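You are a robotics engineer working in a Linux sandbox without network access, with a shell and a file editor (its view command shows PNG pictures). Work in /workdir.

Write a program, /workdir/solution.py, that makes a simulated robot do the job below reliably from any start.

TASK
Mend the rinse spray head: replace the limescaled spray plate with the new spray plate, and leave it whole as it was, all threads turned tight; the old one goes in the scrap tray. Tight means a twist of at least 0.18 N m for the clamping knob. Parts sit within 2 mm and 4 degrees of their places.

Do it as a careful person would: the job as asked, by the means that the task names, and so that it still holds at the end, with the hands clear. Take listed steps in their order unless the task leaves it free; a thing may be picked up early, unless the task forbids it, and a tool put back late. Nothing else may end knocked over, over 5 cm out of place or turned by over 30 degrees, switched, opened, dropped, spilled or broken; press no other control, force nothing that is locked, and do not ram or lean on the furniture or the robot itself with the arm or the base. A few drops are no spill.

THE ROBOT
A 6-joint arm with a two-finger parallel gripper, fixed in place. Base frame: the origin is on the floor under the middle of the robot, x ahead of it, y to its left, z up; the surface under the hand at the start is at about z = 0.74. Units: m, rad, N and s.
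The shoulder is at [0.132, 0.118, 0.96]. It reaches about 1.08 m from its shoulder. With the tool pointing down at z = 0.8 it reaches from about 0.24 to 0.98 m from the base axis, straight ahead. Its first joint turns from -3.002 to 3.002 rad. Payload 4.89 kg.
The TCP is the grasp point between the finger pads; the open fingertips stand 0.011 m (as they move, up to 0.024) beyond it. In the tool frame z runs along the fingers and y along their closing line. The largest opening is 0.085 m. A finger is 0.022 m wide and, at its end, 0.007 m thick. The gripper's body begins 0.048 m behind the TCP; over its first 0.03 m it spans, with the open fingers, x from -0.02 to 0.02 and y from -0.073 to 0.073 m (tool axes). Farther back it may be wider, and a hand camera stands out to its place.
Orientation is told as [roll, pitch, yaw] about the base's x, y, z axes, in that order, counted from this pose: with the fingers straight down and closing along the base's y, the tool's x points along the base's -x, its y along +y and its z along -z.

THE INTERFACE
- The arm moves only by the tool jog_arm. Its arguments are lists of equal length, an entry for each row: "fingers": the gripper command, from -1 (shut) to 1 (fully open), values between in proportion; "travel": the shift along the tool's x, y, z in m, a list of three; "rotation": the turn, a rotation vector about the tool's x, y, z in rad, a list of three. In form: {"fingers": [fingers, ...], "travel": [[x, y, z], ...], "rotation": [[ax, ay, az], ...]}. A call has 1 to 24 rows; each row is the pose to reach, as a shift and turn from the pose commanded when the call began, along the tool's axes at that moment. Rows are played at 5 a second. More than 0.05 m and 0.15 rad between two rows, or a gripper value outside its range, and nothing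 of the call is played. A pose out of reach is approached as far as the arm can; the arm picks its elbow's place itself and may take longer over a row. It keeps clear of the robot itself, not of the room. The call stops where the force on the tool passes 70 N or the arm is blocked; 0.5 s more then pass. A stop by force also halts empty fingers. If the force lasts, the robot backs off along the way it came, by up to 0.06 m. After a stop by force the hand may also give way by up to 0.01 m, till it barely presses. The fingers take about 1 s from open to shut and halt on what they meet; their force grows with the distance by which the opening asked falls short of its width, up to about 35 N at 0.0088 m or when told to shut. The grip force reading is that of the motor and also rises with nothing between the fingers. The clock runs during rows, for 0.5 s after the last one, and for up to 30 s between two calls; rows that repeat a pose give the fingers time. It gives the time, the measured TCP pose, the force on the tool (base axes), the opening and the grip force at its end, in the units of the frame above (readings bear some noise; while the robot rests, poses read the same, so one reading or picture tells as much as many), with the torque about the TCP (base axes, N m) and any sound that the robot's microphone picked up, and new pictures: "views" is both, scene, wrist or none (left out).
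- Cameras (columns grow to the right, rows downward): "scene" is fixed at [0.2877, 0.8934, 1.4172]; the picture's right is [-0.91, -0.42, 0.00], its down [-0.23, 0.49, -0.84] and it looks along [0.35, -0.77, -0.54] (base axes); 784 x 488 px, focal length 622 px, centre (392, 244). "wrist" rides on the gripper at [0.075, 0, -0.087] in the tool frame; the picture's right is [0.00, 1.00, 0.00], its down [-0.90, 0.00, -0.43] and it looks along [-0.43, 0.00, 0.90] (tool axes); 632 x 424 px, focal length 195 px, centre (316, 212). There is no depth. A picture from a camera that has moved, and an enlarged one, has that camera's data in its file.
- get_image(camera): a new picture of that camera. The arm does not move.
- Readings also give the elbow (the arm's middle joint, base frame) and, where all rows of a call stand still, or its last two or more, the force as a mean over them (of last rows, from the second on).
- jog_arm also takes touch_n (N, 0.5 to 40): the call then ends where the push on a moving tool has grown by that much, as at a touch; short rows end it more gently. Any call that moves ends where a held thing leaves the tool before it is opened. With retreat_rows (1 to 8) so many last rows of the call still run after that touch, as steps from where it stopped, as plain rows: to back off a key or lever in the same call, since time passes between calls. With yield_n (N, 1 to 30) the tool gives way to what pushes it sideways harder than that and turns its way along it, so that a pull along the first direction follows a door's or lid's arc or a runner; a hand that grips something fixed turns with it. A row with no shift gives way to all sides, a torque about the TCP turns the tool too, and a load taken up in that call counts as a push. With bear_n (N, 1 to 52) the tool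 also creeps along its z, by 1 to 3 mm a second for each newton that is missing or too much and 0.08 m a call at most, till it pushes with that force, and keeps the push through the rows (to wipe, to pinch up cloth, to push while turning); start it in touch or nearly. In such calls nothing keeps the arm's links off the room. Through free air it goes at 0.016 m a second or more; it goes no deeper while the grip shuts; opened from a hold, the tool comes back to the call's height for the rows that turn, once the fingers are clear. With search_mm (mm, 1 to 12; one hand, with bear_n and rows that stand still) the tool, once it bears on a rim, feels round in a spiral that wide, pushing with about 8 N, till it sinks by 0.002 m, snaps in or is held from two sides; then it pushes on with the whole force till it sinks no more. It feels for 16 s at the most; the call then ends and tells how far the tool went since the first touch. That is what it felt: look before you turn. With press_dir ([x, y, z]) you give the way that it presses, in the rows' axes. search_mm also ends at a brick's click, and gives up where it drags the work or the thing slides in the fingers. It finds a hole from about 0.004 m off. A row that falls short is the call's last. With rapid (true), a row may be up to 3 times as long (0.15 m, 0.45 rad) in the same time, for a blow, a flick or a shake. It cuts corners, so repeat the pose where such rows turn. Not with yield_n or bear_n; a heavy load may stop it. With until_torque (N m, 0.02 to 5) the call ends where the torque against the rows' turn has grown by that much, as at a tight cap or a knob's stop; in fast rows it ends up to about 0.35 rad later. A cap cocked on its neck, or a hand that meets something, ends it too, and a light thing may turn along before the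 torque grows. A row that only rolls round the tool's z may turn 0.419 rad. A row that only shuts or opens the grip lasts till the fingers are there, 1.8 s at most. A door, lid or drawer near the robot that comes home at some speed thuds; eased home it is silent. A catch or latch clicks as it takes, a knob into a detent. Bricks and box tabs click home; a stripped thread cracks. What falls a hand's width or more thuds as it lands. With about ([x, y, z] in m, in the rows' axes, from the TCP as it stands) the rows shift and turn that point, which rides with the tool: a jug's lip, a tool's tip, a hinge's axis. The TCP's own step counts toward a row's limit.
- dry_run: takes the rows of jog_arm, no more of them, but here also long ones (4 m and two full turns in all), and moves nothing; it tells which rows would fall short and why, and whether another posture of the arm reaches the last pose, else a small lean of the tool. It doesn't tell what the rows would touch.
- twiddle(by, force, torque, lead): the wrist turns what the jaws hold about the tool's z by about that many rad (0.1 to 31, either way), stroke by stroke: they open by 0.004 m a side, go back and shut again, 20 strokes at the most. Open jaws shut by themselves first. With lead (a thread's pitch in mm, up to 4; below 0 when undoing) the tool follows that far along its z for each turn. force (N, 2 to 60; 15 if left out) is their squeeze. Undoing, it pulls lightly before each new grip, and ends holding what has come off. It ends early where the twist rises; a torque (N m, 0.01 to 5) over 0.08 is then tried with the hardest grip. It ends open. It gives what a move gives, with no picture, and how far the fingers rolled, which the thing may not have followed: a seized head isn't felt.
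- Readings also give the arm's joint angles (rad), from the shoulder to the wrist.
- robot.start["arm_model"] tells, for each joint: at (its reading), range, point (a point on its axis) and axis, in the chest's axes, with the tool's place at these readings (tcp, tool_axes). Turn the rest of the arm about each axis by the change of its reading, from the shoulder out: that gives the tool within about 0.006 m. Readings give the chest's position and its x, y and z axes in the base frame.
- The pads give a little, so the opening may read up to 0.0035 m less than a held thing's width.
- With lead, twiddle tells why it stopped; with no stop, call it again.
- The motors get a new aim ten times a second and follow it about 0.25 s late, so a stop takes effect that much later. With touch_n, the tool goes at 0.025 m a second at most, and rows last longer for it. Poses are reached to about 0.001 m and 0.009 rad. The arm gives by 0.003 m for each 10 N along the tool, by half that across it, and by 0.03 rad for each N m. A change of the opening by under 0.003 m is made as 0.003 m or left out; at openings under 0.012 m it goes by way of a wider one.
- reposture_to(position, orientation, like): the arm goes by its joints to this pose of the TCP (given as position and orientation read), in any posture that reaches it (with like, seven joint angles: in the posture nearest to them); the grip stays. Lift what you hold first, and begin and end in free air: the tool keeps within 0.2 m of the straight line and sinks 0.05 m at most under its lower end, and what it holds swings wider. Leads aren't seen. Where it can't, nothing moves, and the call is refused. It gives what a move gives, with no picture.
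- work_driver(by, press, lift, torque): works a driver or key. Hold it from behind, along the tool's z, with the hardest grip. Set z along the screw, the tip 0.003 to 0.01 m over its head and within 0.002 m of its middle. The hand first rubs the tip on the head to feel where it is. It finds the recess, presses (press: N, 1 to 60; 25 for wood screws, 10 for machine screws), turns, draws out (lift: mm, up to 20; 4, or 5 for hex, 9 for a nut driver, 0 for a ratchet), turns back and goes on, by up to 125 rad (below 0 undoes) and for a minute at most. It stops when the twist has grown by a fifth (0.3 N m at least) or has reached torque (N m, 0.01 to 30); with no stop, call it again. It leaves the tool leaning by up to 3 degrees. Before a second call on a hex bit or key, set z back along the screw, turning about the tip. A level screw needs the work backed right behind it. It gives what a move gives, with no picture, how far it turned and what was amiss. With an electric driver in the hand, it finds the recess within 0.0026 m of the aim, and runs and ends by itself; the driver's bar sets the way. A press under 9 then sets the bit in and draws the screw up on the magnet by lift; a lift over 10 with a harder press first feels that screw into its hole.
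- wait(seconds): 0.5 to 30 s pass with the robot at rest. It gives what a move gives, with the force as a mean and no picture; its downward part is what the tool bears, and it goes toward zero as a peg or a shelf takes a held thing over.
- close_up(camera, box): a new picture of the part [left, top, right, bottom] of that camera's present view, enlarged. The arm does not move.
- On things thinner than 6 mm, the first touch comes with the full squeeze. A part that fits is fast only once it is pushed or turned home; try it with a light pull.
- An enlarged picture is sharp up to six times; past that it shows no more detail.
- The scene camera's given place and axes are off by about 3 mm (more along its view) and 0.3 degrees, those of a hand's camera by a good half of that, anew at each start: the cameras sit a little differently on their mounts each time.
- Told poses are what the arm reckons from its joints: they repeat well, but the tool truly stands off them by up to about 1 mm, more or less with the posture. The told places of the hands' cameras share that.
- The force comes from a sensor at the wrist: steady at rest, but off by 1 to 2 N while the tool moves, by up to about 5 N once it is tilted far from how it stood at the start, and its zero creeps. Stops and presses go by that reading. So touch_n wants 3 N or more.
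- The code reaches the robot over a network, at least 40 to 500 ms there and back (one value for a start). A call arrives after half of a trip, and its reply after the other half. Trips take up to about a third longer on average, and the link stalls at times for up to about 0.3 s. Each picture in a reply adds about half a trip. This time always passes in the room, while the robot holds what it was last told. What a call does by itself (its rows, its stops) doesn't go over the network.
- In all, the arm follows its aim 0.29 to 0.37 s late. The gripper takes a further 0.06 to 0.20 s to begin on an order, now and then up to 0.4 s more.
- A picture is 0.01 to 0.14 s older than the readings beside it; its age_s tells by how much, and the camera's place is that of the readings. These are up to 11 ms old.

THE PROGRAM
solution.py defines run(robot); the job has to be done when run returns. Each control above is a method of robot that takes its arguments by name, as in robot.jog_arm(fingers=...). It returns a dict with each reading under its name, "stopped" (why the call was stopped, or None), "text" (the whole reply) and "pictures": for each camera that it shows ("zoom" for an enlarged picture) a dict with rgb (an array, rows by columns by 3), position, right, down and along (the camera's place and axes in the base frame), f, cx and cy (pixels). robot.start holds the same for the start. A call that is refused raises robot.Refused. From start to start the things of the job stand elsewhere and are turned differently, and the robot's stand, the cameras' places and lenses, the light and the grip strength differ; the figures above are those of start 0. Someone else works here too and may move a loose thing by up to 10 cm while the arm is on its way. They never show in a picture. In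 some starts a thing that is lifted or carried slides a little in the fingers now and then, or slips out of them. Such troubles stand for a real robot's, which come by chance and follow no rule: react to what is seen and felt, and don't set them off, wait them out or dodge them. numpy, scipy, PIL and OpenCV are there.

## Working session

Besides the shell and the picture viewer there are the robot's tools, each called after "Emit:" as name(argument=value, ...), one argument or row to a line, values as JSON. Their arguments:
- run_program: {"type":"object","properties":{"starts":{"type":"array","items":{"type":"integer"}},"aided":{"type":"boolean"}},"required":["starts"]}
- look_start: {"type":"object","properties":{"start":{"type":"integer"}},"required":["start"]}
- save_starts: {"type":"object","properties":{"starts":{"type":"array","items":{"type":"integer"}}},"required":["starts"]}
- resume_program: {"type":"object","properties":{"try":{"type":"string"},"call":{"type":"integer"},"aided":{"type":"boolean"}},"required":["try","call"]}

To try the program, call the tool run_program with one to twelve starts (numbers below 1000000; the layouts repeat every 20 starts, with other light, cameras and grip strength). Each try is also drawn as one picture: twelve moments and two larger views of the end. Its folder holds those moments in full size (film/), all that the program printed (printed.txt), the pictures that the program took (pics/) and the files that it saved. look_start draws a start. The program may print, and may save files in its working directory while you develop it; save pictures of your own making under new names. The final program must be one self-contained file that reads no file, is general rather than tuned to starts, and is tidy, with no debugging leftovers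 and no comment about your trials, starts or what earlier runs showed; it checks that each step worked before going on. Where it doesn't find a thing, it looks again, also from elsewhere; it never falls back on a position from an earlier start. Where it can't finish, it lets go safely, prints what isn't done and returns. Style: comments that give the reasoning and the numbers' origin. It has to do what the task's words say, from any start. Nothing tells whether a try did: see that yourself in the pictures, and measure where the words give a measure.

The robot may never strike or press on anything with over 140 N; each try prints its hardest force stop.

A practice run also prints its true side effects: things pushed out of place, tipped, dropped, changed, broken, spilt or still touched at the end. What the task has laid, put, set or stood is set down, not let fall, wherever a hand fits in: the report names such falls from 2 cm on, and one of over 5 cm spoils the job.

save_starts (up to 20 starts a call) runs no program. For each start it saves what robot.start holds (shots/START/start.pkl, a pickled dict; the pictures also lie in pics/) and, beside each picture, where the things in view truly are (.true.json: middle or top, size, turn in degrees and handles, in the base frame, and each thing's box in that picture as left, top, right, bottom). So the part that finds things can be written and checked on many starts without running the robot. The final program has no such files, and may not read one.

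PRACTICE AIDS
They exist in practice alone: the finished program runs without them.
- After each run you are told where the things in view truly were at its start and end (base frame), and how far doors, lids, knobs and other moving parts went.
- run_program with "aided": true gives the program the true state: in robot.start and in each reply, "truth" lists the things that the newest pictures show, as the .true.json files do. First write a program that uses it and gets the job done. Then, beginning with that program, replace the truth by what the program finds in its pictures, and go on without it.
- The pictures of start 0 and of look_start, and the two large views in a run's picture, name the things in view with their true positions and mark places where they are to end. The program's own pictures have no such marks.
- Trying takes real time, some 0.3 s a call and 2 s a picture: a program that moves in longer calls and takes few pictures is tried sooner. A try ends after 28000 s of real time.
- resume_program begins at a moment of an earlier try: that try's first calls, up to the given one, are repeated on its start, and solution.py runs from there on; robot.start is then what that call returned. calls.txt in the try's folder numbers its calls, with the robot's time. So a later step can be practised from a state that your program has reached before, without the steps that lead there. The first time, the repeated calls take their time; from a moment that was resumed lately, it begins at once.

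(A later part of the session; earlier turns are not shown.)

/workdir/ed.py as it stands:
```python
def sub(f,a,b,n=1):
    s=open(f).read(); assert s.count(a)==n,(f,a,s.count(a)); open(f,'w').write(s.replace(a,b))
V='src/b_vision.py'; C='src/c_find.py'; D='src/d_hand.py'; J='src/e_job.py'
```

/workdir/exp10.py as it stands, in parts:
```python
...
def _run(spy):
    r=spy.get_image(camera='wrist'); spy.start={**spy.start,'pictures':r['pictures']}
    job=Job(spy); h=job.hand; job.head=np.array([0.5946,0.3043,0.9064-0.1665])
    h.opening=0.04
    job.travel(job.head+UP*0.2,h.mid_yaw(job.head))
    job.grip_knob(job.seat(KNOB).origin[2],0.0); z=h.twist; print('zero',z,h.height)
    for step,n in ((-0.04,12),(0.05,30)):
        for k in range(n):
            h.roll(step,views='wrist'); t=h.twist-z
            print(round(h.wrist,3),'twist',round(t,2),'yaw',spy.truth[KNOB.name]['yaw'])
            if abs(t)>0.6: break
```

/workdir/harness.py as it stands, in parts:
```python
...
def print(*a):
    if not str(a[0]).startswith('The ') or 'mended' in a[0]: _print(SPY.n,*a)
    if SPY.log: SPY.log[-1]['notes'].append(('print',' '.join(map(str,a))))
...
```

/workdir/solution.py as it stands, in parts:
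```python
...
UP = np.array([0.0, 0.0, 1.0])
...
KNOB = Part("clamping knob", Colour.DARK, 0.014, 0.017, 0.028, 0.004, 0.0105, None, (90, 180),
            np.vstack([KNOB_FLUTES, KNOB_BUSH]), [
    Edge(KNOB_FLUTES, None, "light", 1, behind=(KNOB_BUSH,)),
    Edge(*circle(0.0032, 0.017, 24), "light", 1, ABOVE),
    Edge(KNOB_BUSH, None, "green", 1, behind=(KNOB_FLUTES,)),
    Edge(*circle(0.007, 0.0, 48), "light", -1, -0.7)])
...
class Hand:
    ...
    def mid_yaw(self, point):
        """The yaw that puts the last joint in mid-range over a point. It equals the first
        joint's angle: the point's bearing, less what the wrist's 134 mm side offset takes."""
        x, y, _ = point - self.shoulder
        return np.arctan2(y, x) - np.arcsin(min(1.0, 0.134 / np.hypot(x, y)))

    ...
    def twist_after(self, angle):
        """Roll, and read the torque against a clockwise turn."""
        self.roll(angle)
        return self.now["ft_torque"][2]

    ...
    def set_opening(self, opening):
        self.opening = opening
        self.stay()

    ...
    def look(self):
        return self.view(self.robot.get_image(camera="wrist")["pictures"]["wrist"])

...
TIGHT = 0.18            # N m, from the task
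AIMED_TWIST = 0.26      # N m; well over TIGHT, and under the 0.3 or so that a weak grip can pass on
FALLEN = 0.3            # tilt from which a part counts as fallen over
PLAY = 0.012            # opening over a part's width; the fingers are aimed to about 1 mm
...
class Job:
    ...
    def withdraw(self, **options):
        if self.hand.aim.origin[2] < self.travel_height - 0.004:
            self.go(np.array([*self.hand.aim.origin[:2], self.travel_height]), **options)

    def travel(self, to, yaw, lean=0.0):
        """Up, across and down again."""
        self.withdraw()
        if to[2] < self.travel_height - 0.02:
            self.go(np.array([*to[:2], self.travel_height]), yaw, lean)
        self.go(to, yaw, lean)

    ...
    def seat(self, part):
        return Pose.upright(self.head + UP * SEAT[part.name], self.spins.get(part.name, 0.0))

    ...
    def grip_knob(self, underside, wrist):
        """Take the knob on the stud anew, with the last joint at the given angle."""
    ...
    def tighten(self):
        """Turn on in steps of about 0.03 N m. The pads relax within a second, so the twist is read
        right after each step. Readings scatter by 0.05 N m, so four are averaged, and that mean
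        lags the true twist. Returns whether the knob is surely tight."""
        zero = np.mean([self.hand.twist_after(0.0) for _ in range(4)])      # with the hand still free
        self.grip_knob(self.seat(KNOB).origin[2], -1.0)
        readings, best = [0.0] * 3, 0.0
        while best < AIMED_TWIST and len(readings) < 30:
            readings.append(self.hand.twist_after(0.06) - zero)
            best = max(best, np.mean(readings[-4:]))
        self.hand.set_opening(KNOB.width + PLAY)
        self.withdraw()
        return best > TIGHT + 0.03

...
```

Emit:
run_program(
  starts=[200,201,202,203,204,205,206,207,208,209],
)

```text
start 200: the program ran to its end; ended at 531 s after 296 calls; force stops 0; side effects: none; picture: runs/036_start200/film.png
truly, at the start (base frame, m): new spray plate middle [0.511, 0.362, 0.748], turned -74.0 degrees; spray guard middle [0.595, 0.305, 0.866], turned -90.0 degrees; clamping knob middle [0.595, 0.305, 0.887], turned -90.0 degrees; limescaled spray plate middle [0.595, 0.305, 0.863], turned -90.0 degrees; scrap tray top [0.743, 0.29, 0.744], turned 88.0 degrees
truly, at the end (base frame, m): new spray plate middle [0.595, 0.305, 0.863], turned -90.0 degrees; spray guard middle [0.595, 0.305, 0.866], turned -89.0 degrees; clamping knob middle [0.595, 0.305, 0.887], turned -38.0 degrees; limescaled spray plate middle [0.745, 0.292, 0.752], turned 175.0 degrees; scrap tray top [0.743, 0.29, 0.744], turned 88.0 degrees; spray head leaflet middle [0.929, 0.309, 0.873], turned -90.0 degrees; scrap tray middle [0.743, 0.29, 0.752], turned 88.0 degrees
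Setback: the limescaled spray plate has slipped out of the fingers.
The limescaled spray plate lies tilted by 139 degrees; setting it up.
The limescaled spray plate is hemmed in; drawing it clear.
Setback: the spray guard has slipped out of the fingers.
The spray head is mended.

start 201: the program ran to its end; ended at 444 s after 252 calls; force stops 0; side effects: none; picture: runs/036_start201/film.png
truly, at the start (base frame, m): new spray plate middle [0.506, -0.573, 0.748], turned 77.0 degrees; spray guard middle [0.395, -0.595, 0.866], turned -90.0 degrees; clamping knob middle [0.395, -0.595, 0.887], turned -90.0 degrees; limescaled spray plate middle [0.395, -0.595, 0.863], turned -90.0 degrees; scrap tray top [0.47, -0.434, 0.744], turned -88.0 degrees; scrap tray middle [0.47, -0.434, 0.752], turned -88.0 degrees; spray head leaflet middle [0.714, -0.595, 0.873], turned -90.0 degrees
truly, at the end (base frame, m): new spray plate middle [0.395, -0.595, 0.863], turned 30.0 degrees; spray guard middle [0.395, -0.595, 0.866], turned -89.0 degrees; clamping knob middle [0.395, -0.595, 0.887], turned -43.0 degrees; limescaled spray plate middle [0.471, -0.433, 0.752], turned -82.0 degrees; scrap tray top [0.47, -0.434, 0.744], turned -88.0 degrees; spray head leaflet middle [0.714, -0.595, 0.873], turned -90.0 degrees; scrap tray middle [0.47, -0.434, 0.752], turned -88.0 degrees
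The spray head is mended.

start 202: the program ran to its end; ended at 444 s after 247 calls; force stops 0; side effects: none; picture: runs/036_start202/film.png
truly, at the start (base frame, m): new spray plate middle [0.68, 0.308, 0.748], turned 26.0 degrees; spray guard middle [0.545, 0.305, 0.866], turned -90.0 degrees; clamping knob middle [0.545, 0.305, 0.887], turned -90.0 degrees; limescaled spray plate middle [0.545, 0.305, 0.863], turned -90.0 degrees; scrap tray top [0.637, 0.431, 0.744], turned -95.0 degrees
truly, at the end (base frame, m): new spray plate middle [0.545, 0.305, 0.863], turned 30.0 degrees; spray guard middle [0.545, 0.306, 0.866], turned -89.0 degrees; clamping knob middle [0.545, 0.305, 0.887], turned -36.0 degrees; limescaled spray plate middle [0.637, 0.433, 0.752], turned -86.0 degrees; scrap tray top [0.637, 0.431, 0.744], turned -95.0 degrees; scrap tray middle [0.637, 0.431, 0.752], turned -95.0 degrees; spray head leaflet middle [0.88, 0.306, 0.873], turned -90.0 degrees
The spray head is mended.

start 203: the program ran to its end; ended at 467 s after 260 calls; force stops 0; side effects: none; picture: runs/036_start203/film.png
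truly, at the start (base frame, m): new spray plate middle [0.236, -0.723, 0.748], turned -61.0 degrees; spray guard middle [0.405, -0.595, 0.866], turned -180.0 degrees; clamping knob middle [0.405, -0.595, 0.887], turned -180.0 degrees; limescaled spray plate middle [0.405, -0.595, 0.863], turned -180.0 degrees; scrap tray top [0.369, -0.723, 0.744], turned 67.0 degrees; scrap tray middle [0.369, -0.723, 0.752], turned 67.0 degrees; pan support middle [-0.02, -0.745, 0.771], turned 160.0 degrees
truly, at the end (base frame, m): new spray plate middle [0.405, -0.596, 0.863], turned -60.0 degrees; spray guard middle [0.405, -0.595, 0.866], turned -179.0 degrees; clamping knob middle [0.405, -0.595, 0.887], turned -142.0 degrees; limescaled spray plate middle [0.367, -0.724, 0.752], turned 172.0 degrees; scrap tray top [0.369, -0.723, 0.744], turned 67.0 degrees; spray head leaflet middle [0.405, -0.914, 0.873], turned 180.0 degrees; scrap tray middle [0.369, -0.723, 0.752], turned 67.0 degrees
Setback: the new spray plate is no longer where it was seen.
The spray head is mended.

start 204: the program ran to its end; ended at 427 s after 251 calls; force stops 0; side effects: none; picture: runs/036_start204/film.png
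truly, at the start (base frame, m): new spray plate middle [0.636, -0.644, 0.748], turned 31.0 degrees; spray guard middle [0.495, -0.595, 0.866], turned -90.0 degrees; clamping knob middle [0.495, -0.595, 0.887], turned -90.0 degrees; limescaled spray plate middle [0.495, -0.595, 0.863], turned -90.0 degrees; scrap tray top [0.526, -0.471, 0.744], turned -96.0 degrees; scrap tray middle [0.526, -0.471, 0.752], turned -96.0 degrees
truly, at the end (base frame, m): new spray plate middle [0.495, -0.595, 0.863], turned 30.0 degrees; spray guard middle [0.495, -0.595, 0.866], turned -90.0 degrees; clamping knob middle [0.495, -0.595, 0.887], turned -45.0 degrees; limescaled spray plate middle [0.527, -0.471, 0.752], turned -80.0 degrees; scrap tray top [0.526, -0.471, 0.744], turned -96.0 degrees; scrap tray middle [0.526, -0.471, 0.752], turned -96.0 degrees; spray head leaflet middle [0.819, -0.592, 0.873], turned -91.0 degrees
The spray head is mended.

start 205: the program ran to its end; ended at 447 s after 245 calls; force stops 0; side effects: none; picture: runs/036_start205/film.png
truly, at the start (base frame, m): new spray plate middle [0.545, 0.059, 0.748], turned -174.0 degrees; spray guard middle [0.595, 0.155, 0.866], turned -90.0 degrees; clamping knob middle [0.595, 0.155, 0.887], turned -90.0 degrees; limescaled spray plate middle [0.595, 0.155, 0.863], turned -90.0 degrees; scrap tray top [0.728, 0.135, 0.744], turned -68.0 degrees
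truly, at the end (base frame, m): new spray plate middle [0.595, 0.155, 0.863], turned 150.0 degrees; spray guard middle [0.595, 0.155, 0.866], turned -90.0 degrees; clamping knob middle [0.595, 0.155, 0.887], turned -41.0 degrees; limescaled spray plate middle [0.729, 0.135, 0.752], turned -69.0 degrees; scrap tray top [0.728, 0.135, 0.744], turned -68.0 degrees; spray head leaflet middle [0.943, 0.159, 0.873], turned -90.0 degrees; scrap tray middle [0.728, 0.135, 0.752], turned -68.0 degrees
The spray head is mended.

start 206: the program ran to its end; ended at 531 s after 282 calls; force stops 0; side effects: none; picture: runs/036_start206/film.png
truly, at the start (base frame, m): new spray plate middle [0.635, -0.524, 0.748], turned -114.0 degrees; spray guard middle [0.417, -0.495, 0.866], turned -45.0 degrees; clamping knob middle [0.417, -0.495, 0.887], turned -45.0 degrees; limescaled spray plate middle [0.417, -0.495, 0.863], turned -45.0 degrees; scrap tray top [0.477, -0.409, 0.744], turned -115.0 degrees
truly, at the end (base frame, m): new spray plate middle [0.417, -0.495, 0.863], turned -105.0 degrees; spray guard middle [0.417, -0.495, 0.866], turned -45.0 degrees; clamping knob middle [0.417, -0.495, 0.887], turned -41.0 degrees; limescaled spray plate middle [0.477, -0.41, 0.752], turned -58.0 degrees; scrap tray top [0.477, -0.409, 0.744], turned -115.0 degrees; spray head leaflet middle [0.626, -0.284, 0.873], turned -46.0 degrees; scrap tray middle [0.477, -0.409, 0.752], turned -115.0 degrees
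Setback: the clamping knob is not in line with the wrist.
The spray head is mended.

start 207: the program ran to its end; ended at 436 s after 244 calls; force stops 0; side effects: none; picture: runs/036_start207/film.png
truly, at the start (base frame, m): new spray plate middle [0.552, 0.091, 0.748], turned -128.0 degrees; spray guard middle [0.545, 0.205, 0.866], turned -90.0 degrees; clamping knob middle [0.545, 0.205, 0.887], turned -90.0 degrees; limescaled spray plate middle [0.545, 0.205, 0.863], turned -90.0 degrees; scrap tray top [0.662, 0.251, 0.744], turned -78.0 degrees
truly, at the end (base frame, m): new spray plate middle [0.545, 0.205, 0.863], turned -90.0 degrees; spray guard middle [0.546, 0.205, 0.866], turned -90.0 degrees; limescaled spray plate middle [0.663, 0.252, 0.752], turned -110.0 degrees; scrap tray top [0.662, 0.251, 0.744], turned -78.0 degrees; spray head leaflet middle [0.864, 0.205, 0.873], turned -90.0 degrees; scrap tray middle [0.662, 0.251, 0.752], turned -78.0 degrees
The spray head is mended.

start 208: the program ran to its end; ended at 520 s after 264 calls; force stops 0; side effects: none; picture: runs/036_start208/film.png
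truly, at the start (base frame, m): new spray plate middle [0.715, 0.294, 0.748], turned 5.0 degrees; spray guard middle [0.545, 0.305, 0.866], turned -90.0 degrees; clamping knob middle [0.545, 0.305, 0.887], turned -90.0 degrees; limescaled spray plate middle [0.545, 0.305, 0.863], turned -90.0 degrees; scrap tray top [0.589, 0.423, 0.744], turned -98.0 degrees; small burner cap middle [0.528, -0.21, 0.747], turned -90.0 degrees; large burner head middle [0.528, -0.3, 0.753], turned -20.0 degrees; pan support middle [0.695, -0.12, 0.771], turned -110.0 degrees; spill ring middle [0.695, -0.279, 0.749], turned -90.0 degrees
truly, at the end (base frame, m): new spray plate middle [0.546, 0.305, 0.863], turned -30.0 degrees; spray guard middle [0.545, 0.305, 0.866], turned -89.0 degrees; clamping knob middle [0.545, 0.305, 0.887], turned -38.0 degrees; limescaled spray plate middle [0.589, 0.423, 0.752], turned -86.0 degrees; scrap tray top [0.589, 0.423, 0.744], turned -98.0 degrees; scrap tray middle [0.589, 0.423, 0.752], turned -98.0 degrees; spray head leaflet middle [0.864, 0.305, 0.873], turned -90.0 degrees
Setback: the new spray plate has slipped out of the fingers.
The spray head is mended.

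start 209: the program ran to its end; ended at 566 s after 293 calls; force stops 0; side effects: none; picture: runs/036_start209/film.png
truly, at the start (base frame, m): new spray plate middle [0.574, 0.09, 0.748], turned -104.0 degrees; spray guard middle [0.545, 0.205, 0.866], turned -90.0 degrees; clamping knob middle [0.545, 0.205, 0.887], turned -90.0 degrees; limescaled spray plate middle [0.545, 0.205, 0.863], turned -90.0 degrees; scrap tray top [0.636, 0.339, 0.744], turned -83.0 degrees; pan support middle [0.695, -0.22, 0.771], turned -110.0 degrees; small burner cap middle [0.528, -0.31, 0.747], turned -90.0 degrees
truly, at the end (base frame, m): new spray plate middle [0.545, 0.204, 0.863], turned -90.0 degrees; spray guard middle [0.545, 0.205, 0.866], turned -90.0 degrees; clamping knob middle [0.545, 0.205, 0.887], turned -39.0 degrees; limescaled spray plate middle [0.636, 0.339, 0.752], turned -79.0 degrees; scrap tray top [0.636, 0.339, 0.744], turned -83.0 degrees; spray head leaflet middle [0.866, 0.202, 0.873], turned -90.0 degrees; scrap tray middle [0.636, 0.339, 0.752], turned -83.0 degrees
The spray head is mended.
```

View /workdir/runs/036_start207/film.png

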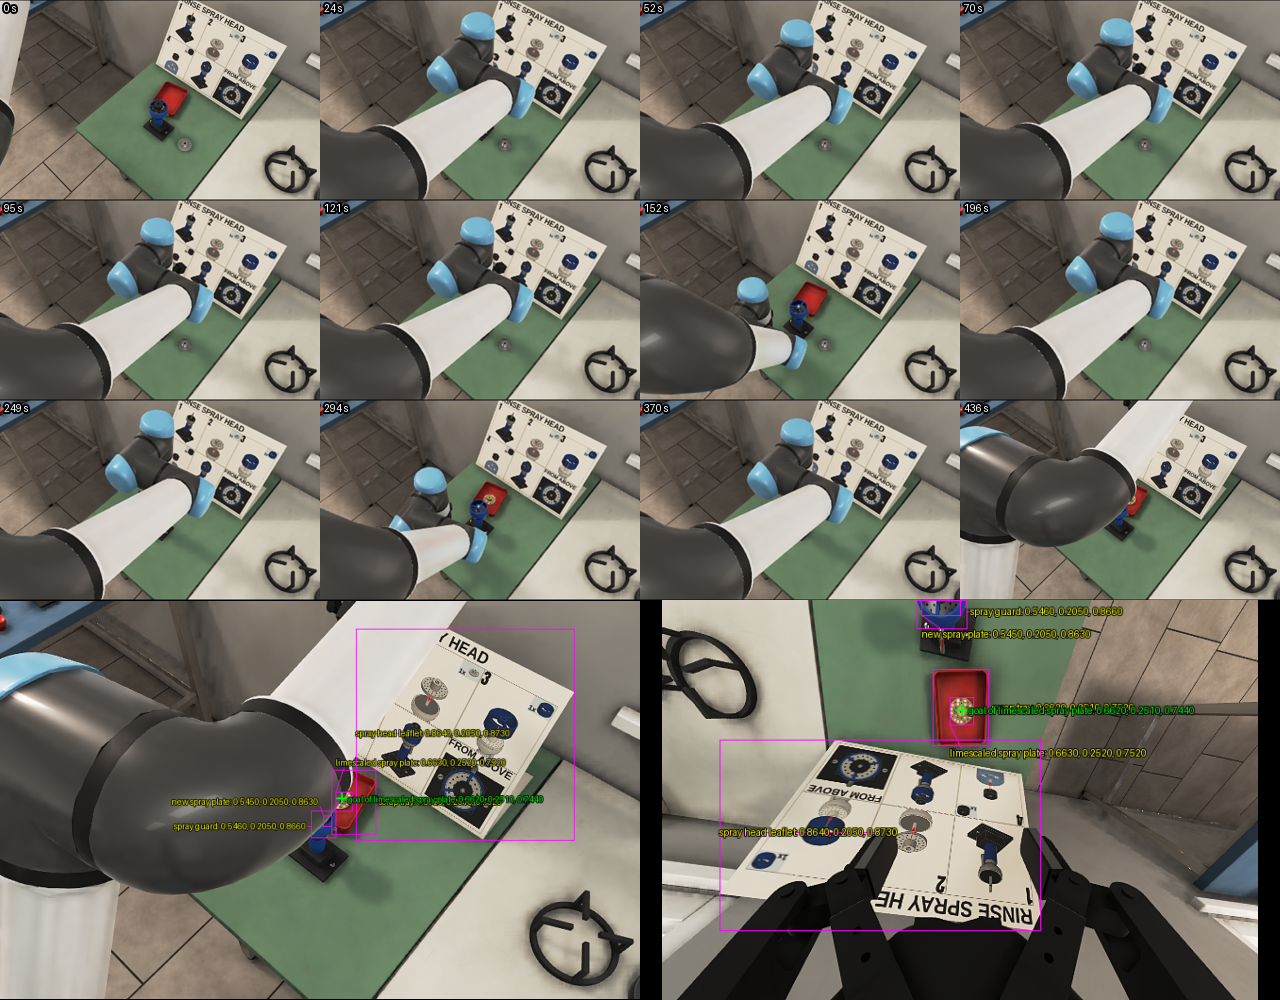

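```bash
cd /workdir; ls runs/036_start209 runs/036_start209/film; sed -n '170,293p' runs/036_start209/calls.txt | cut -c1-150 | awk 'NR%1==0' | head -130
```

```text
runs/036_start209:
calls.txt
film
film.png
pics
printed.txt
solution.py

runs/036_start209/film:
00_0s.png
01_27s.png
02_57s.png
03_86s.png
04_114s.png
05_145s.png
06_194s.png
07_245s.png
08_306s.png
09_377s.png
10_466s.png
11_566s.png
170 341.7 s jog_arm
171 342.0 s close_up
172 343.5 s jog_arm
173 346.5 s jog_arm
174 348.4 s jog_arm
175 350.2 s jog_arm
176 352.8 s jog_arm
177 353.1 s close_up
178 358.2 s jog_arm
179 358.5 s close_up
180 360.0 s jog_arm
181 362.2 s jog_arm
182 366.6 s jog_arm
183 368.5 s jog_arm
184 370.3 s jog_arm
185 374.1 s jog_arm
186 375.2 s jog_arm
187 377.2 s jog_arm
188 381.1 s jog_arm
189 383.3 s jog_arm
190 387.1 s jog_arm
191 388.3 s jog_arm
192 390.0 s jog_arm
193 395.9 s jog_arm
194 397.6 s jog_arm
195 401.4 s jog_arm
196 402.6 s jog_arm
197 404.4 s jog_arm
198 409.4 s jog_arm
199 412.1 s jog_arm
200 415.9 s jog_arm
201 417.1 s jog_arm
202 418.8 s jog_arm
203 423.9 s jog_arm
204 425.7 s jog_arm
205 429.4 s jog_arm
206 430.6 s jog_arm
207 432.4 s jog_arm
208 438.3 s jog_arm
209 440.9 s jog_arm
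210 444.7 s jog_arm
211 445.9 s jog_arm
212 447.8 s jog_arm
213 450.5 s jog_arm
214 452.2 s jog_arm
215 453.4 s jog_arm
216 455.4 s jog_arm
217 458.1 s jog_arm
218 459.3 s jog_arm
219 460.4 s jog_arm
220 461.6 s jog_arm
221 462.8 s jog_arm
222 463.9 s jog_arm
223 466.1 s jog_arm
224 467.7 s jog_arm
225 469.6 s jog_arm
226 471.4 s jog_arm
227 472.6 s jog_arm
228 473.8 s jog_arm
229 474.9 s jog_arm
230 476.1 s jog_arm
231 477.3 s jog_arm
232 478.4 s jog_arm
233 479.6 s jog_arm
234 480.7 s jog_arm
235 481.9 s jog_arm
236 483.0 s jog_arm
237 484.3 s jog_arm
238 485.4 s jog_arm
239 486.6 s jog_arm
240 487.8 s jog_arm
241 488.9 s jog_arm
242 490.1 s jog_arm
243 491.2 s jog_arm
244 492.4 s jog_arm
245 493.6 s jog_arm
246 494.7 s jog_arm
247 496.0 s jog_arm
248 497.1 s jog_arm
249 498.3 s jog_arm
250 499.6 s jog_arm
251 500.8 s jog_arm
252 501.9 s jog_arm
253 503.1 s jog_arm
254 504.7 s jog_arm
255 505.8 s jog_arm
256 507.2 s jog_arm
257 510.1 s jog_arm
258 512.5 s jog_arm
259 514.4 s jog_arm
260 515.7 s jog_arm
261 517.5 s jog_arm
262 518.7 s jog_arm
263 523.2 s jog_arm
264 526.0 s jog_arm
265 527.2 s jog_arm
266 528.4 s jog_arm
267 529.5 s jog_arm
268 530.7 s jog_arm
269 531.8 s jog_arm
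270 533.8 s jog_arm
271 535.4 s jog_arm
272 537.3 s jog_arm
273 539.1 s jog_arm
274 540.3 s jog_arm
275 541.4 s jog_arm
276 542.6 s jog_arm
277 543.8 s jog_arm
278 544.9 s jog_arm
279 546.0 s jog_arm
280 547.2 s jog_arm
281 548.4 s jog_arm
282 549.5 s jog_arm
283 550.8 s jog_arm
284 552.5 s jog_arm
285 553.7 s jog_arm
286 555.7 s jog_arm
287 556.0 s get_image
288 556.7 s close_up
289 560.5 s jog_arm
290 560.8 s get_image
291 562.9 s jog_arm
292 564.1 s jog_arm
293 565.4 s jog_arm
```

```bash
cd /workdir; cp solution.py final_v5.py; grep -l "roll(-" exp*.py; cat > exp13.py <<'E'

LIMIT=80
def _run(spy):
    r=spy.get_image(camera='wrist'); spy.start={**spy.start,'pictures':r['pictures']}
    job=Job(spy); h=job.hand
    c=(spy.truth.get('spray guard') or spy.truth['new spray plate'])['centre']; job.head=np.array([c[0],c[1],0.74])
    h.opening=0.04; job.travel(job.head+UP*0.21,h.mid_yaw(job.head)); h.look()
    print('knob',spy.truth[KNOB.name])
    zero=np.mean([h.twist_after(0.0) for _ in range(4)])
    job.grip_knob(job.seat(KNOB).origin[2],1.0)
    t=np.array([zero-h.twist_after(-0.06) for _ in range(18)])
    print('undo twist',t.round(2).tolist(),'peak of 3',np.convolve(t,np.ones(3)/3,'valid').max().round(2))
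    h.set_opening(0.04); job.withdraw()
E
cat src/*.py harness.py exp13.py > solution.py; for s in 200 201 202 203 204 205 206 207 208 209; do tail -1 runs/036_start$s/calls.txt; done
```

```text
296 530.7 s jog_arm
252 444.0 s jog_arm
247 443.8 s jog_arm
260 467.4 s jog_arm
251 426.9 s jog_arm
245 447.4 s jog_arm
282 531.3 s jog_arm
244 435.6 s jog_arm
264 520.2 s jog_arm
293 565.4 s jog_arm
```

Emit:
resume_program(
  try="036_start207",
  call=244,
  aided=true,
)

```text
start 207: the program ran to its end; ended at 467 s after 31 calls; force stops 0; side effects: none; picture: runs/037_start207/film.png
truly, at the start (base frame, m): new spray plate middle [0.552, 0.091, 0.748], turned -128.0 degrees; spray guard middle [0.545, 0.205, 0.866], turned -90.0 degrees; clamping knob middle [0.545, 0.205, 0.887], turned -90.0 degrees; limescaled spray plate middle [0.545, 0.205, 0.863], turned -90.0 degrees; scrap tray top [0.662, 0.251, 0.744], turned -78.0 degrees
truly, at the end (base frame, m): new spray plate middle [0.545, 0.205, 0.863], turned -90.0 degrees; spray guard middle [0.546, 0.205, 0.866], turned -89.0 degrees; clamping knob middle [0.545, 0.205, 0.887], turned 29.0 degrees; limescaled spray plate middle [0.663, 0.252, 0.752], turned -110.0 degrees; scrap tray top [0.662, 0.251, 0.744], turned -78.0 degrees; scrap tray middle [0.662, 0.251, 0.752], turned -78.0 degrees; spray head leaflet middle [0.864, 0.205, 0.873], turned -90.0 degrees
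3 knob {'name': 'clamping knob', 'centre': [0.545, 0.205, 0.887], 'size': [0.028, 0.028, 0.017], 'yaw': -26.0, 'tilt': 0, 'foot_top_z': [0.879, 0.896]}
29 undo twist [0.16, 0.16, 0.24, 0.21, 0.12, 0.12, 0.1, 0.12, 0.09, 0.07, 0.04, 0.04, 0.05, 0.05, 0.04, 0.04, 0.04, 0.03] peak of 3 0.2
```

Emit:
resume_program(
  try="036_start209",
  call=293,
  aided=true,
)

```text
start 209: the program ran to its end; ended at 605 s after 31 calls; force stops 0; side effects: none; picture: runs/038_start209/film.png
truly, at the start (base frame, m): new spray plate middle [0.574, 0.09, 0.748], turned -104.0 degrees; spray guard middle [0.545, 0.205, 0.866], turned -90.0 degrees; clamping knob middle [0.545, 0.205, 0.887], turned -90.0 degrees; limescaled spray plate middle [0.545, 0.205, 0.863], turned -90.0 degrees; scrap tray top [0.636, 0.339, 0.744], turned -83.0 degrees; pan support middle [0.695, -0.22, 0.771], turned -110.0 degrees; small burner cap middle [0.528, -0.31, 0.747], turned -90.0 degrees
truly, at the end (base frame, m): new spray plate middle [0.545, 0.204, 0.863], turned -90.0 degrees; spray guard middle [0.545, 0.205, 0.866], turned -90.0 degrees; clamping knob middle [0.545, 0.205, 0.888], turned 24.0 degrees; limescaled spray plate middle [0.636, 0.339, 0.752], turned -79.0 degrees; scrap tray top [0.636, 0.339, 0.744], turned -83.0 degrees; scrap tray middle [0.636, 0.339, 0.752], turned -83.0 degrees; spray head leaflet middle [0.866, 0.202, 0.873], turned -90.0 degrees
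3 knob {'name': 'clamping knob', 'centre': [0.545, 0.205, 0.887], 'size': [0.028, 0.028, 0.017], 'yaw': -39.0, 'tilt': 0, 'foot_top_z': [0.879, 0.896]}
29 undo twist [0.24, 0.12, 0.11, 0.09, 0.13, 0.07, 0.1, 0.03, 0.04, 0.07, 0.06, 0.01, 0.03, -0.02, 0.0, 0.03, 0.0, 0.02] peak of 3 0.16
```

Emit:
resume_program(
  try="036_start206",
  call=282,
  aided=true,
)

```text
start 206: the program ran to its end; ended at 567 s after 31 calls; force stops 0; side effects: none; picture: runs/039_start206/film.png
truly, at the start (base frame, m): new spray plate middle [0.635, -0.524, 0.748], turned -114.0 degrees; spray guard middle [0.417, -0.495, 0.866], turned -45.0 degrees; clamping knob middle [0.417, -0.495, 0.887], turned -45.0 degrees; limescaled spray plate middle [0.417, -0.495, 0.863], turned -45.0 degrees; scrap tray top [0.477, -0.409, 0.744], turned -115.0 degrees
truly, at the end (base frame, m): new spray plate middle [0.417, -0.495, 0.863], turned -105.0 degrees; spray guard middle [0.417, -0.495, 0.866], turned -45.0 degrees; clamping knob middle [0.417, -0.495, 0.887], turned 12.0 degrees; limescaled spray plate middle [0.477, -0.41, 0.752], turned -58.0 degrees; scrap tray top [0.477, -0.409, 0.744], turned -115.0 degrees; scrap tray middle [0.477, -0.409, 0.752], turned -115.0 degrees; spray head leaflet middle [0.626, -0.284, 0.873], turned -46.0 degrees
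3 knob {'name': 'clamping knob', 'centre': [0.417, -0.495, 0.887], 'size': [0.028, 0.028, 0.017], 'yaw': -41.0, 'tilt': 0, 'foot_top_z': [0.879, 0.896]}
29 undo twist [0.12, 0.18, 0.3, 0.16, 0.15, 0.16, 0.12, 0.05, 0.12, 0.11, 0.09, 0.08, 0.05, 0.05, 0.04, 0.05, 0.05, 0.03] peak of 3 0.21
```

```bash
cd /workdir; cat > exp14.py <<'E'

LIMIT=200
def _run(spy):
    r=spy.get_image(camera='wrist'); spy.start={**spy.start,'pictures':r['pictures']}
    job=Job(spy); h=job.hand
    c=(spy.truth.get('spray guard') or spy.truth['new spray plate'])['centre']; job.head=np.array([c[0],c[1],0.74])
    def yaw():
        h.look(); return spy.truth[KNOB.name]['yaw']
    h.opening=0.04; job.travel(job.head+UP*0.21,h.mid_yaw(job.head)); print('knob',yaw())
    zero=np.mean([h.twist_after(0.0) for _ in range(4)])
    job.grip_knob(job.seat(KNOB).origin[2],-1.0); print('gripped',yaw(),h.now['grasp_force'],h.width)
    out=[]
    for _ in range(16):
        t=h.twist_after(0.06)-zero; snd=[x for x in h.now['text'].split('\n') if 'heard' in x]; out.append((round(t,2),yaw(),*snd))
    print('tighten',out)
    h.set_opening(0.04); print('open',yaw()); h.set_opening(0.0); print('shut',yaw())
    out=[]
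    for _ in range(26):
        t=zero-h.twist_after(-0.06); out.append((round(t,2),yaw()))
    print('undo',out)
    h.set_opening(0.04); job.withdraw()
E
sed -i 's/round(t,2)/round(float(t),2)/' exp14.py; cat src/*.py harness.py exp14.py > solution.py
```

```text
(no output)
```

Emit:
resume_program(
  try="036_start209",
  call=293,
  aided=true,
)

```text
start 209: the program ran to its end; ended at 657 s after 102 calls; force stops 0; side effects: none; picture: runs/040_start209/film.png
truly, at the start (base frame, m): new spray plate middle [0.574, 0.09, 0.748], turned -104.0 degrees; spray guard middle [0.545, 0.205, 0.866], turned -90.0 degrees; clamping knob middle [0.545, 0.205, 0.887], turned -90.0 degrees; limescaled spray plate middle [0.545, 0.205, 0.863], turned -90.0 degrees; scrap tray top [0.636, 0.339, 0.744], turned -83.0 degrees; pan support middle [0.695, -0.22, 0.771], turned -110.0 degrees; small burner cap middle [0.528, -0.31, 0.747], turned -90.0 degrees
truly, at the end (base frame, m): new spray plate middle [0.545, 0.204, 0.863], turned -90.0 degrees; spray guard middle [0.545, 0.205, 0.866], turned -90.0 degrees; clamping knob middle [0.545, 0.205, 0.888], turned 22.0 degrees; limescaled spray plate middle [0.636, 0.339, 0.752], turned -79.0 degrees; scrap tray top [0.636, 0.339, 0.744], turned -83.0 degrees; scrap tray middle [0.636, 0.339, 0.752], turned -83.0 degrees; spray head leaflet middle [0.866, 0.202, 0.873], turned -90.0 degrees
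3 knob -39.0
12 gripped -39.0 31.8 0.0273
44 tighten [(0.41, -42.0), (0.37, -44.0), (0.39, -47.0), (0.49, -50.0), (0.49, -52.0), (0.41, -53.0), (0.35, -53.0), (0.34, -54.0), (0.29, -54.0), (0.23, -54.0), (0.2, -54.0), (0.16, -54.0), (0.35, -54.0), (0.46, -55.0), (0.43, -55.0), (0.35, -56.0)]
46 open -56.0
48 shut -56.0
100 undo [(0.18, -56.0), (0.14, -55.0), (0.32, -55.0), (0.45, -54.0), (0.34, -50.0), (0.36, -47.0), (0.35, -44.0), (0.3, -40.0), (0.19, -37.0), (0.2, -34.0), (0.14, -30.0), (0.15, -27.0), (0.11, -23.0), (0.09, -20.0), (0.11, -16.0), (0.07, -13.0), (0.04, -9.0), (0.07, -6.0), (0.06, -2.0), (0.04, 1.0), (0.03, 5.0), (0.04, 8.0), (0.03, 12.0), (0.03, 15.0), (0.02, 19.0), (0.03, 22.0)]
```

Emit:
resume_program(
  try="036_start207",
  call=244,
  aided=true,
)

```text
start 207: the program ran to its end; ended at 498 s after 102 calls; force stops 0; side effects: none; picture: runs/041_start207/film.png
truly, at the start (base frame, m): new spray plate middle [0.552, 0.091, 0.748], turned -128.0 degrees; spray guard middle [0.545, 0.205, 0.866], turned -90.0 degrees; clamping knob middle [0.545, 0.205, 0.887], turned -90.0 degrees; limescaled spray plate middle [0.545, 0.205, 0.863], turned -90.0 degrees; scrap tray top [0.662, 0.251, 0.744], turned -78.0 degrees
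truly, at the end (base frame, m): new spray plate middle [0.545, 0.205, 0.863], turned -90.0 degrees; spray guard middle [0.546, 0.205, 0.866], turned -90.0 degrees; clamping knob middle [0.545, 0.205, 0.887], turned 23.0 degrees; limescaled spray plate middle [0.663, 0.252, 0.752], turned -110.0 degrees; scrap tray top [0.662, 0.251, 0.744], turned -78.0 degrees; scrap tray middle [0.662, 0.251, 0.752], turned -78.0 degrees; spray head leaflet middle [0.864, 0.205, 0.873], turned -90.0 degrees
3 knob -26.0
12 gripped -26.0 28.6 0.0281
44 tighten [(0.27, -26.0), (0.24, -26.0), (0.18, -26.0), (0.16, -27.0), (0.29, -27.0), (0.34, -29.0), (0.31, -32.0), (0.41, -34.0), (0.47, -37.0), (0.39, -40.0), (0.41, -40.0), (0.4, -40.0), (0.34, -41.0), (0.29, -41.0), (0.25, -41.0), (0.22, -41.0)]
46 open -41.0
48 shut -41.0
100 undo [(0.38, -41.0), (0.37, -40.0), (0.32, -40.0), (0.27, -40.0), (0.2, -39.0), (0.19, -39.0), (0.23, -39.0), (0.31, -38.0), (0.35, -36.0), (0.27, -32.0), (0.27, -29.0), (0.3, -25.0), (0.22, -22.0), (0.19, -19.0), (0.15, -15.0), (0.15, -12.0), (0.1, -8.0), (0.1, -4.0), (0.1, -1.0), (0.09, 2.0), (0.07, 6.0), (0.07, 9.0), (0.08, 13.0), (0.06, 16.0), (0.04, 19.0), (0.04, 23.0)]
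```

```bash
cd /workdir; cat > exp15.py <<'E'

LIMIT=60
def _run(spy):
    r=spy.get_image(camera='wrist'); spy.start={**spy.start,'pictures':r['pictures']}
    job=Job(spy); h=job.hand
    c=(spy.truth.get('spray guard') or spy.truth['new spray plate'])['centre']; job.head=np.array([c[0],c[1],0.74])
    def yaw():
        h.look(); return spy.truth[KNOB.name]['yaw']
    h.opening=0.04; job.travel(job.head+UP*0.21,h.mid_yaw(job.head)); print('knob',yaw())
    zero=np.mean([h.twist_after(0.0) for _ in range(4)])
    job.grip_knob(job.seat(KNOB).origin[2],-2.0); print('gripped',yaw(),h.now['grasp_force'],h.width)
    out=[]
    for k in range(30):
        t=h.twist_after(0.12)-zero; snd=[x for x in h.now['text'].split('\n') if 'heard' in x]; out.append((round(float(t),2),*snd))
    print('tighten',out,yaw())
    h.set_opening(0.04); job.withdraw()
E
cat src/*.py harness.py exp15.py > solution.py
```

```text
(no output)
```

Emit:
resume_program(
  try="033_start151",
  call=246,
  aided=true,
)

```text
start 151: the program ran to its end; ended at 474 s after 45 calls; force stops 0; side effects: none; picture: runs/042_start151/film.png
truly, at the start (base frame, m): new spray plate middle [0.636, 0.134, 0.748], turned 158.0 degrees; spray guard middle [0.545, 0.205, 0.866], turned -90.0 degrees; clamping knob middle [0.545, 0.205, 0.887], turned -90.0 degrees; limescaled spray plate middle [0.545, 0.205, 0.863], turned -90.0 degrees; scrap tray top [0.645, 0.341, 0.744], turned -94.0 degrees
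truly, at the end (base frame, m): new spray plate middle [0.545, 0.205, 0.863], turned 150.0 degrees; spray guard middle [0.545, 0.205, 0.866], turned -90.0 degrees; clamping knob middle [0.545, 0.205, 0.887], turned -81.0 degrees; limescaled spray plate middle [0.645, 0.341, 0.752], turned -80.0 degrees; scrap tray top [0.645, 0.341, 0.744], turned -94.0 degrees; scrap tray middle [0.645, 0.341, 0.752], turned -94.0 degrees; spray head leaflet middle [0.861, 0.205, 0.873], turned -88.0 degrees
3 knob -53.0
12 gripped -53.0 45.0 0.0281
43 tighten [(0.19,), (0.37,), (0.44,), (0.5,), (0.56,), (0.54,), (0.44,), (0.3,), (0.17,), (0.5,), (0.46,), (0.36,), (0.21,), (0.34,), (0.6,), (0.44,), (0.3,), (0.18,), (0.47,), (0.48,), (0.34,), (0.2,), (0.33,), (0.56,), (0.41,), (0.2,), (0.18,), (0.49,), (0.52,), (0.37,)] -81.0
```

```bash
cd /workdir; python - <<'E'
from ed import *
sub(J,'''AIMED_TWIST = 0.26      # N m; well over TIGHT, and under the 0.3 or so that a weak grip can pass on
''','''KEPT = 0.75             # share of the tightening twist that it takes to undo the knob again
AIMED_TWIST = 0.32      # N m; well over TIGHT / KEPT, and under the 0.4 at which a weak grip slips
''')
sub(J,"return best > TIGHT + 0.03","return KEPT * best > TIGHT")
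E
cat src/*.py > solution.py; cp solution.py final_v6.py; cp -r src old/src_v6; python -c "import ast;ast.parse(open('solution.py').read())"; awk 'length>115' solution.py; grep -n -A16 "def tighten" solution.py; grep -c "_Spy\|truth" solution.py; md5sum solution.py
```

```text
1306:    def tighten(self):
1307-        """Turn on in steps of about 0.03 N m. The pads relax within a second, so the twist is read
1308-        right after each step. Readings scatter by 0.05 N m, so four are averaged, and that mean
1309-        lags the true twist. Returns whether the knob is surely tight."""
1310-        zero = np.mean([self.hand.twist_after(0.0) for _ in range(4)])      # with the hand still free
1311-        self.grip_knob(self.seat(KNOB).origin[2], -1.0)
1312-        readings, best = [0.0] * 3, 0.0
1313-        while best < AIMED_TWIST and len(readings) < 30:
1314-            readings.append(self.hand.twist_after(0.06) - zero)
1315-            best = max(best, np.mean(readings[-4:]))
1316-        self.hand.set_opening(KNOB.width + PLAY)
1317-        self.withdraw()
1318-        return KEPT * best > TIGHT
1319-
1320-    # ------------------------------------------------------------ the steps
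1321-
1322-    def recover(self):
0
3782541a254ec4ddd4681ca4d1787c57  solution.py
```

Emit:
run_program(
  starts=[210,211,212,213,214,215,216,217,218,219],
)

```text
start 210: the program ran to its end; ended at 495 s after 266 calls; force stops 0; side effects: none; picture: runs/043_start210/film.png
truly, at the start (base frame, m): new spray plate middle [0.728, 0.349, 0.748], turned 9.0 degrees; spray guard middle [0.595, 0.355, 0.866], turned -90.0 degrees; clamping knob middle [0.595, 0.355, 0.887], turned -90.0 degrees; limescaled spray plate middle [0.595, 0.355, 0.863], turned -90.0 degrees; scrap tray top [0.628, 0.477, 0.744], turned -95.0 degrees
truly, at the end (base frame, m): new spray plate middle [0.595, 0.355, 0.863], turned -30.0 degrees; spray guard middle [0.595, 0.356, 0.866], turned -89.0 degrees; clamping knob middle [0.595, 0.355, 0.887], turned -46.0 degrees; limescaled spray plate middle [0.629, 0.477, 0.752], turned -82.0 degrees; scrap tray top [0.628, 0.477, 0.744], turned -95.0 degrees; scrap tray middle [0.628, 0.477, 0.752], turned -95.0 degrees; spray head leaflet middle [0.914, 0.355, 0.873], turned -90.0 degrees
Setback: the spray guard is no longer where it was seen.
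The spray head is mended.

start 211: the program ran to its end; ended at 535 s after 251 calls; force stops 0; side effects: none; picture: runs/043_start211/film.png
truly, at the start (base frame, m): new spray plate middle [0.636, 0.134, 0.748], turned 158.0 degrees; spray guard middle [0.545, 0.205, 0.866], turned -90.0 degrees; clamping knob middle [0.545, 0.205, 0.887], turned -90.0 degrees; limescaled spray plate middle [0.545, 0.205, 0.863], turned -90.0 degrees; scrap tray top [0.645, 0.341, 0.744], turned -94.0 degrees; pan support middle [0.695, -0.22, 0.771], turned -110.0 degrees; small burner cap middle [0.528, -0.31, 0.747], turned -90.0 degrees
truly, at the end (base frame, m): new spray plate middle [0.545, 0.205, 0.863], turned 150.0 degrees; spray guard middle [0.545, 0.205, 0.866], turned -90.0 degrees; clamping knob middle [0.545, 0.205, 0.887], turned -57.0 degrees; limescaled spray plate middle [0.646, 0.341, 0.752], turned -80.0 degrees; scrap tray top [0.645, 0.341, 0.744], turned -94.0 degrees; spray head leaflet middle [0.861, 0.205, 0.873], turned -88.0 degrees; scrap tray middle [0.645, 0.341, 0.752], turned -94.0 degrees
The spray head is mended.

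start 212: the program ran to its end; ended at 454 s after 275 calls; force stops 0; side effects: none; picture: runs/043_start212/film.png
truly, at the start (base frame, m): new spray plate middle [0.718, 0.224, 0.748], turned -156.0 degrees; spray guard middle [0.595, 0.255, 0.866], turned -90.0 degrees; clamping knob middle [0.595, 0.255, 0.887], turned -90.0 degrees; limescaled spray plate middle [0.595, 0.255, 0.863], turned -90.0 degrees; scrap tray top [0.612, 0.398, 0.744], turned -95.0 degrees
truly, at the end (base frame, m): new spray plate middle [0.596, 0.255, 0.863], turned -150.0 degrees; spray guard middle [0.595, 0.255, 0.866], turned -90.0 degrees; clamping knob middle [0.595, 0.255, 0.887], turned -35.0 degrees; limescaled spray plate middle [0.613, 0.398, 0.752], turned -67.0 degrees; scrap tray top [0.612, 0.398, 0.744], turned -95.0 degrees; scrap tray middle [0.612, 0.398, 0.752], turned -95.0 degrees; spray head leaflet middle [0.954, 0.255, 0.873], turned -89.0 degrees
Setback: the new spray plate is not turned as it was.
The spray head is mended.

start 213: the program ran to its end; ended at 519 s after 255 calls; force stops 0; side effects: none; picture: runs/043_start213/film.png
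truly, at the start (base frame, m): new spray plate middle [0.651, 0.168, 0.748], turned 0.0 degrees; spray guard middle [0.545, 0.155, 0.866], turned -90.0 degrees; clamping knob middle [0.545, 0.155, 0.887], turned -90.0 degrees; limescaled spray plate middle [0.545, 0.155, 0.863], turned -90.0 degrees; scrap tray top [0.571, 0.298, 0.744], turned -83.0 degrees; scrap tray middle [0.571, 0.298, 0.752], turned -83.0 degrees
truly, at the end (base frame, m): new spray plate middle [0.545, 0.155, 0.863], turned 30.0 degrees; spray guard middle [0.545, 0.155, 0.866], turned -90.0 degrees; clamping knob middle [0.545, 0.155, 0.887], turned -45.0 degrees; limescaled spray plate middle [0.572, 0.299, 0.752], turned -64.0 degrees; scrap tray top [0.571, 0.298, 0.744], turned -83.0 degrees; scrap tray middle [0.571, 0.298, 0.752], turned -83.0 degrees; spray head leaflet middle [0.864, 0.155, 0.873], turned -90.0 degrees
The spray head is mended.

start 214: the program ran to its end; ended at 445 s after 248 calls; force stops 0; side effects: none; picture: runs/043_start214/film.png
truly, at the start (base frame, m): new spray plate middle [0.327, -0.805, 0.748], turned -177.0 degrees; spray guard middle [0.355, -0.645, 0.866], turned 180.0 degrees; clamping knob middle [0.355, -0.645, 0.887], turned 180.0 degrees; limescaled spray plate middle [0.355, -0.645, 0.863], turned 180.0 degrees; scrap tray top [0.458, -0.765, 0.744], turned -177.0 degrees
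truly, at the end (base frame, m): new spray plate middle [0.354, -0.645, 0.863], turned 180.0 degrees; spray guard middle [0.355, -0.645, 0.866], turned -179.0 degrees; clamping knob middle [0.355, -0.645, 0.887], turned -131.0 degrees; limescaled spray plate middle [0.457, -0.764, 0.752], turned -177.0 degrees; scrap tray top [0.458, -0.765, 0.744], turned -177.0 degrees; scrap tray middle [0.458, -0.765, 0.752], turned -177.0 degrees; spray head leaflet middle [0.355, -0.964, 0.873], turned 180.0 degrees
The spray head is mended.

start 215: the program ran to its end; ended at 485 s after 273 calls; force stops 0; side effects: none; picture: runs/043_start215/film.png
truly, at the start (base frame, m): new spray plate middle [0.361, -0.694, 0.748], turned 66.0 degrees; spray guard middle [0.505, -0.595, 0.866], turned -180.0 degrees; clamping knob middle [0.505, -0.595, 0.887], turned -180.0 degrees; limescaled spray plate middle [0.505, -0.595, 0.863], turned -180.0 degrees; scrap tray top [0.505, -0.738, 0.744], turned 163.0 degrees
truly, at the end (base frame, m): new spray plate middle [0.505, -0.596, 0.863], turned 60.0 degrees; spray guard middle [0.505, -0.595, 0.866], turned -180.0 degrees; clamping knob middle [0.505, -0.595, 0.887], turned -135.0 degrees; limescaled spray plate middle [0.504, -0.738, 0.752], turned -172.0 degrees; scrap tray top [0.505, -0.738, 0.744], turned 163.0 degrees; spray head leaflet middle [0.501, -0.929, 0.873], turned -179.0 degrees; scrap tray middle [0.505, -0.738, 0.752], turned 163.0 degrees
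Setback: the limescaled spray plate has slipped out of the fingers.
The spray head is mended.

start 216: the program ran to its end; ended at 464 s after 260 calls; force stops 0; side effects: none; picture: runs/043_start216/film.png
truly, at the start (base frame, m): new spray plate middle [0.635, 0.163, 0.748], turned -66.0 degrees; spray guard middle [0.545, 0.255, 0.866], turned -90.0 degrees; clamping knob middle [0.545, 0.255, 0.887], turned -90.0 degrees; limescaled spray plate middle [0.545, 0.255, 0.863], turned -90.0 degrees; scrap tray top [0.686, 0.331, 0.744], turned -101.0 degrees
truly, at the end (base frame, m): spray guard middle [0.545, 0.255, 0.866], turned -90.0 degrees; limescaled spray plate middle [0.687, 0.331, 0.752], turned -87.0 degrees; scrap tray top [0.686, 0.331, 0.744], turned -101.0 degrees; spray head leaflet middle [0.881, 0.257, 0.873], turned -90.0 degrees; scrap tray middle [0.686, 0.331, 0.752], turned -101.0 degrees
The spray head is mended.

start 217: the program ran to its end; ended at 515 s after 249 calls; force stops 0; side effects: none; picture: runs/043_start217/film.png
truly, at the start (base frame, m): new spray plate middle [0.728, 0.261, 0.748], turned -145.0 degrees; spray guard middle [0.645, 0.255, 0.866], turned -90.0 degrees; clamping knob middle [0.645, 0.255, 0.887], turned -90.0 degrees; limescaled spray plate middle [0.645, 0.255, 0.863], turned -90.0 degrees; scrap tray top [0.774, 0.389, 0.744], turned -101.0 degrees
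truly, at the end (base frame, m): new spray plate middle [0.646, 0.255, 0.863], turned 91.0 degrees; spray guard middle [0.645, 0.255, 0.866], turned -90.0 degrees; clamping knob middle [0.645, 0.255, 0.887], turned -28.0 degrees; limescaled spray plate middle [0.775, 0.389, 0.752], turned -83.0 degrees; scrap tray top [0.774, 0.389, 0.744], turned -101.0 degrees; spray head leaflet middle [0.964, 0.255, 0.873], turned -90.0 degrees; scrap tray middle [0.774, 0.389, 0.752], turned -101.0 degrees
The spray head is mended.

start 218: the program ran to its end; ended at 467 s after 249 calls; force stops 0; side effects: none; picture: runs/043_start218/film.png
truly, at the start (base frame, m): new spray plate middle [0.701, 0.272, 0.748], turned -6.0 degrees; spray guard middle [0.545, 0.305, 0.866], turned -90.0 degrees; clamping knob middle [0.545, 0.305, 0.887], turned -90.0 degrees; limescaled spray plate middle [0.545, 0.305, 0.863], turned -90.0 degrees; scrap tray top [0.666, 0.412, 0.744], turned -98.0 degrees; pan support middle [0.695, -0.12, 0.771], turned -110.0 degrees; small burner cap middle [0.528, -0.21, 0.747], turned -90.0 degrees; large burner head middle [0.528, -0.3, 0.753], turned -20.0 degrees; spill ring middle [0.695, -0.279, 0.749], turned -90.0 degrees
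truly, at the end (base frame, m): new spray plate middle [0.545, 0.305, 0.863], turned -30.0 degrees; spray guard middle [0.545, 0.305, 0.866], turned -89.0 degrees; clamping knob middle [0.545, 0.305, 0.887], turned -43.0 degrees; limescaled spray plate middle [0.667, 0.412, 0.752], turned -88.0 degrees; scrap tray top [0.666, 0.412, 0.744], turned -98.0 degrees; spray head leaflet middle [0.864, 0.305, 0.873], turned -90.0 degrees; scrap tray middle [0.666, 0.412, 0.752], turned -98.0 degrees
The spray head is mended.

start 219: the program ran to its end; ended at 514 s after 242 calls; force stops 0; side effects: none; picture: runs/043_start219/film.png
truly, at the start (base frame, m): new spray plate middle [0.633, 0.151, 0.748], turned 119.0 degrees; spray guard middle [0.545, 0.305, 0.866], turned -90.0 degrees; clamping knob middle [0.545, 0.305, 0.887], turned -90.0 degrees; limescaled spray plate middle [0.545, 0.305, 0.863], turned -90.0 degrees; scrap tray top [0.641, 0.396, 0.744], turned -113.0 degrees
truly, at the end (base frame, m): new spray plate middle [0.545, 0.305, 0.863], turned 150.0 degrees; spray guard middle [0.546, 0.305, 0.866], turned -89.0 degrees; clamping knob middle [0.545, 0.305, 0.887], turned -44.0 degrees; limescaled spray plate middle [0.642, 0.396, 0.752], turned -101.0 degrees; scrap tray top [0.641, 0.396, 0.744], turned -113.0 degrees; spray head leaflet middle [0.864, 0.305, 0.873], turned -90.0 degrees; scrap tray middle [0.641, 0.396, 0.752], turned -113.0 degrees
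The spray head is mended.
```

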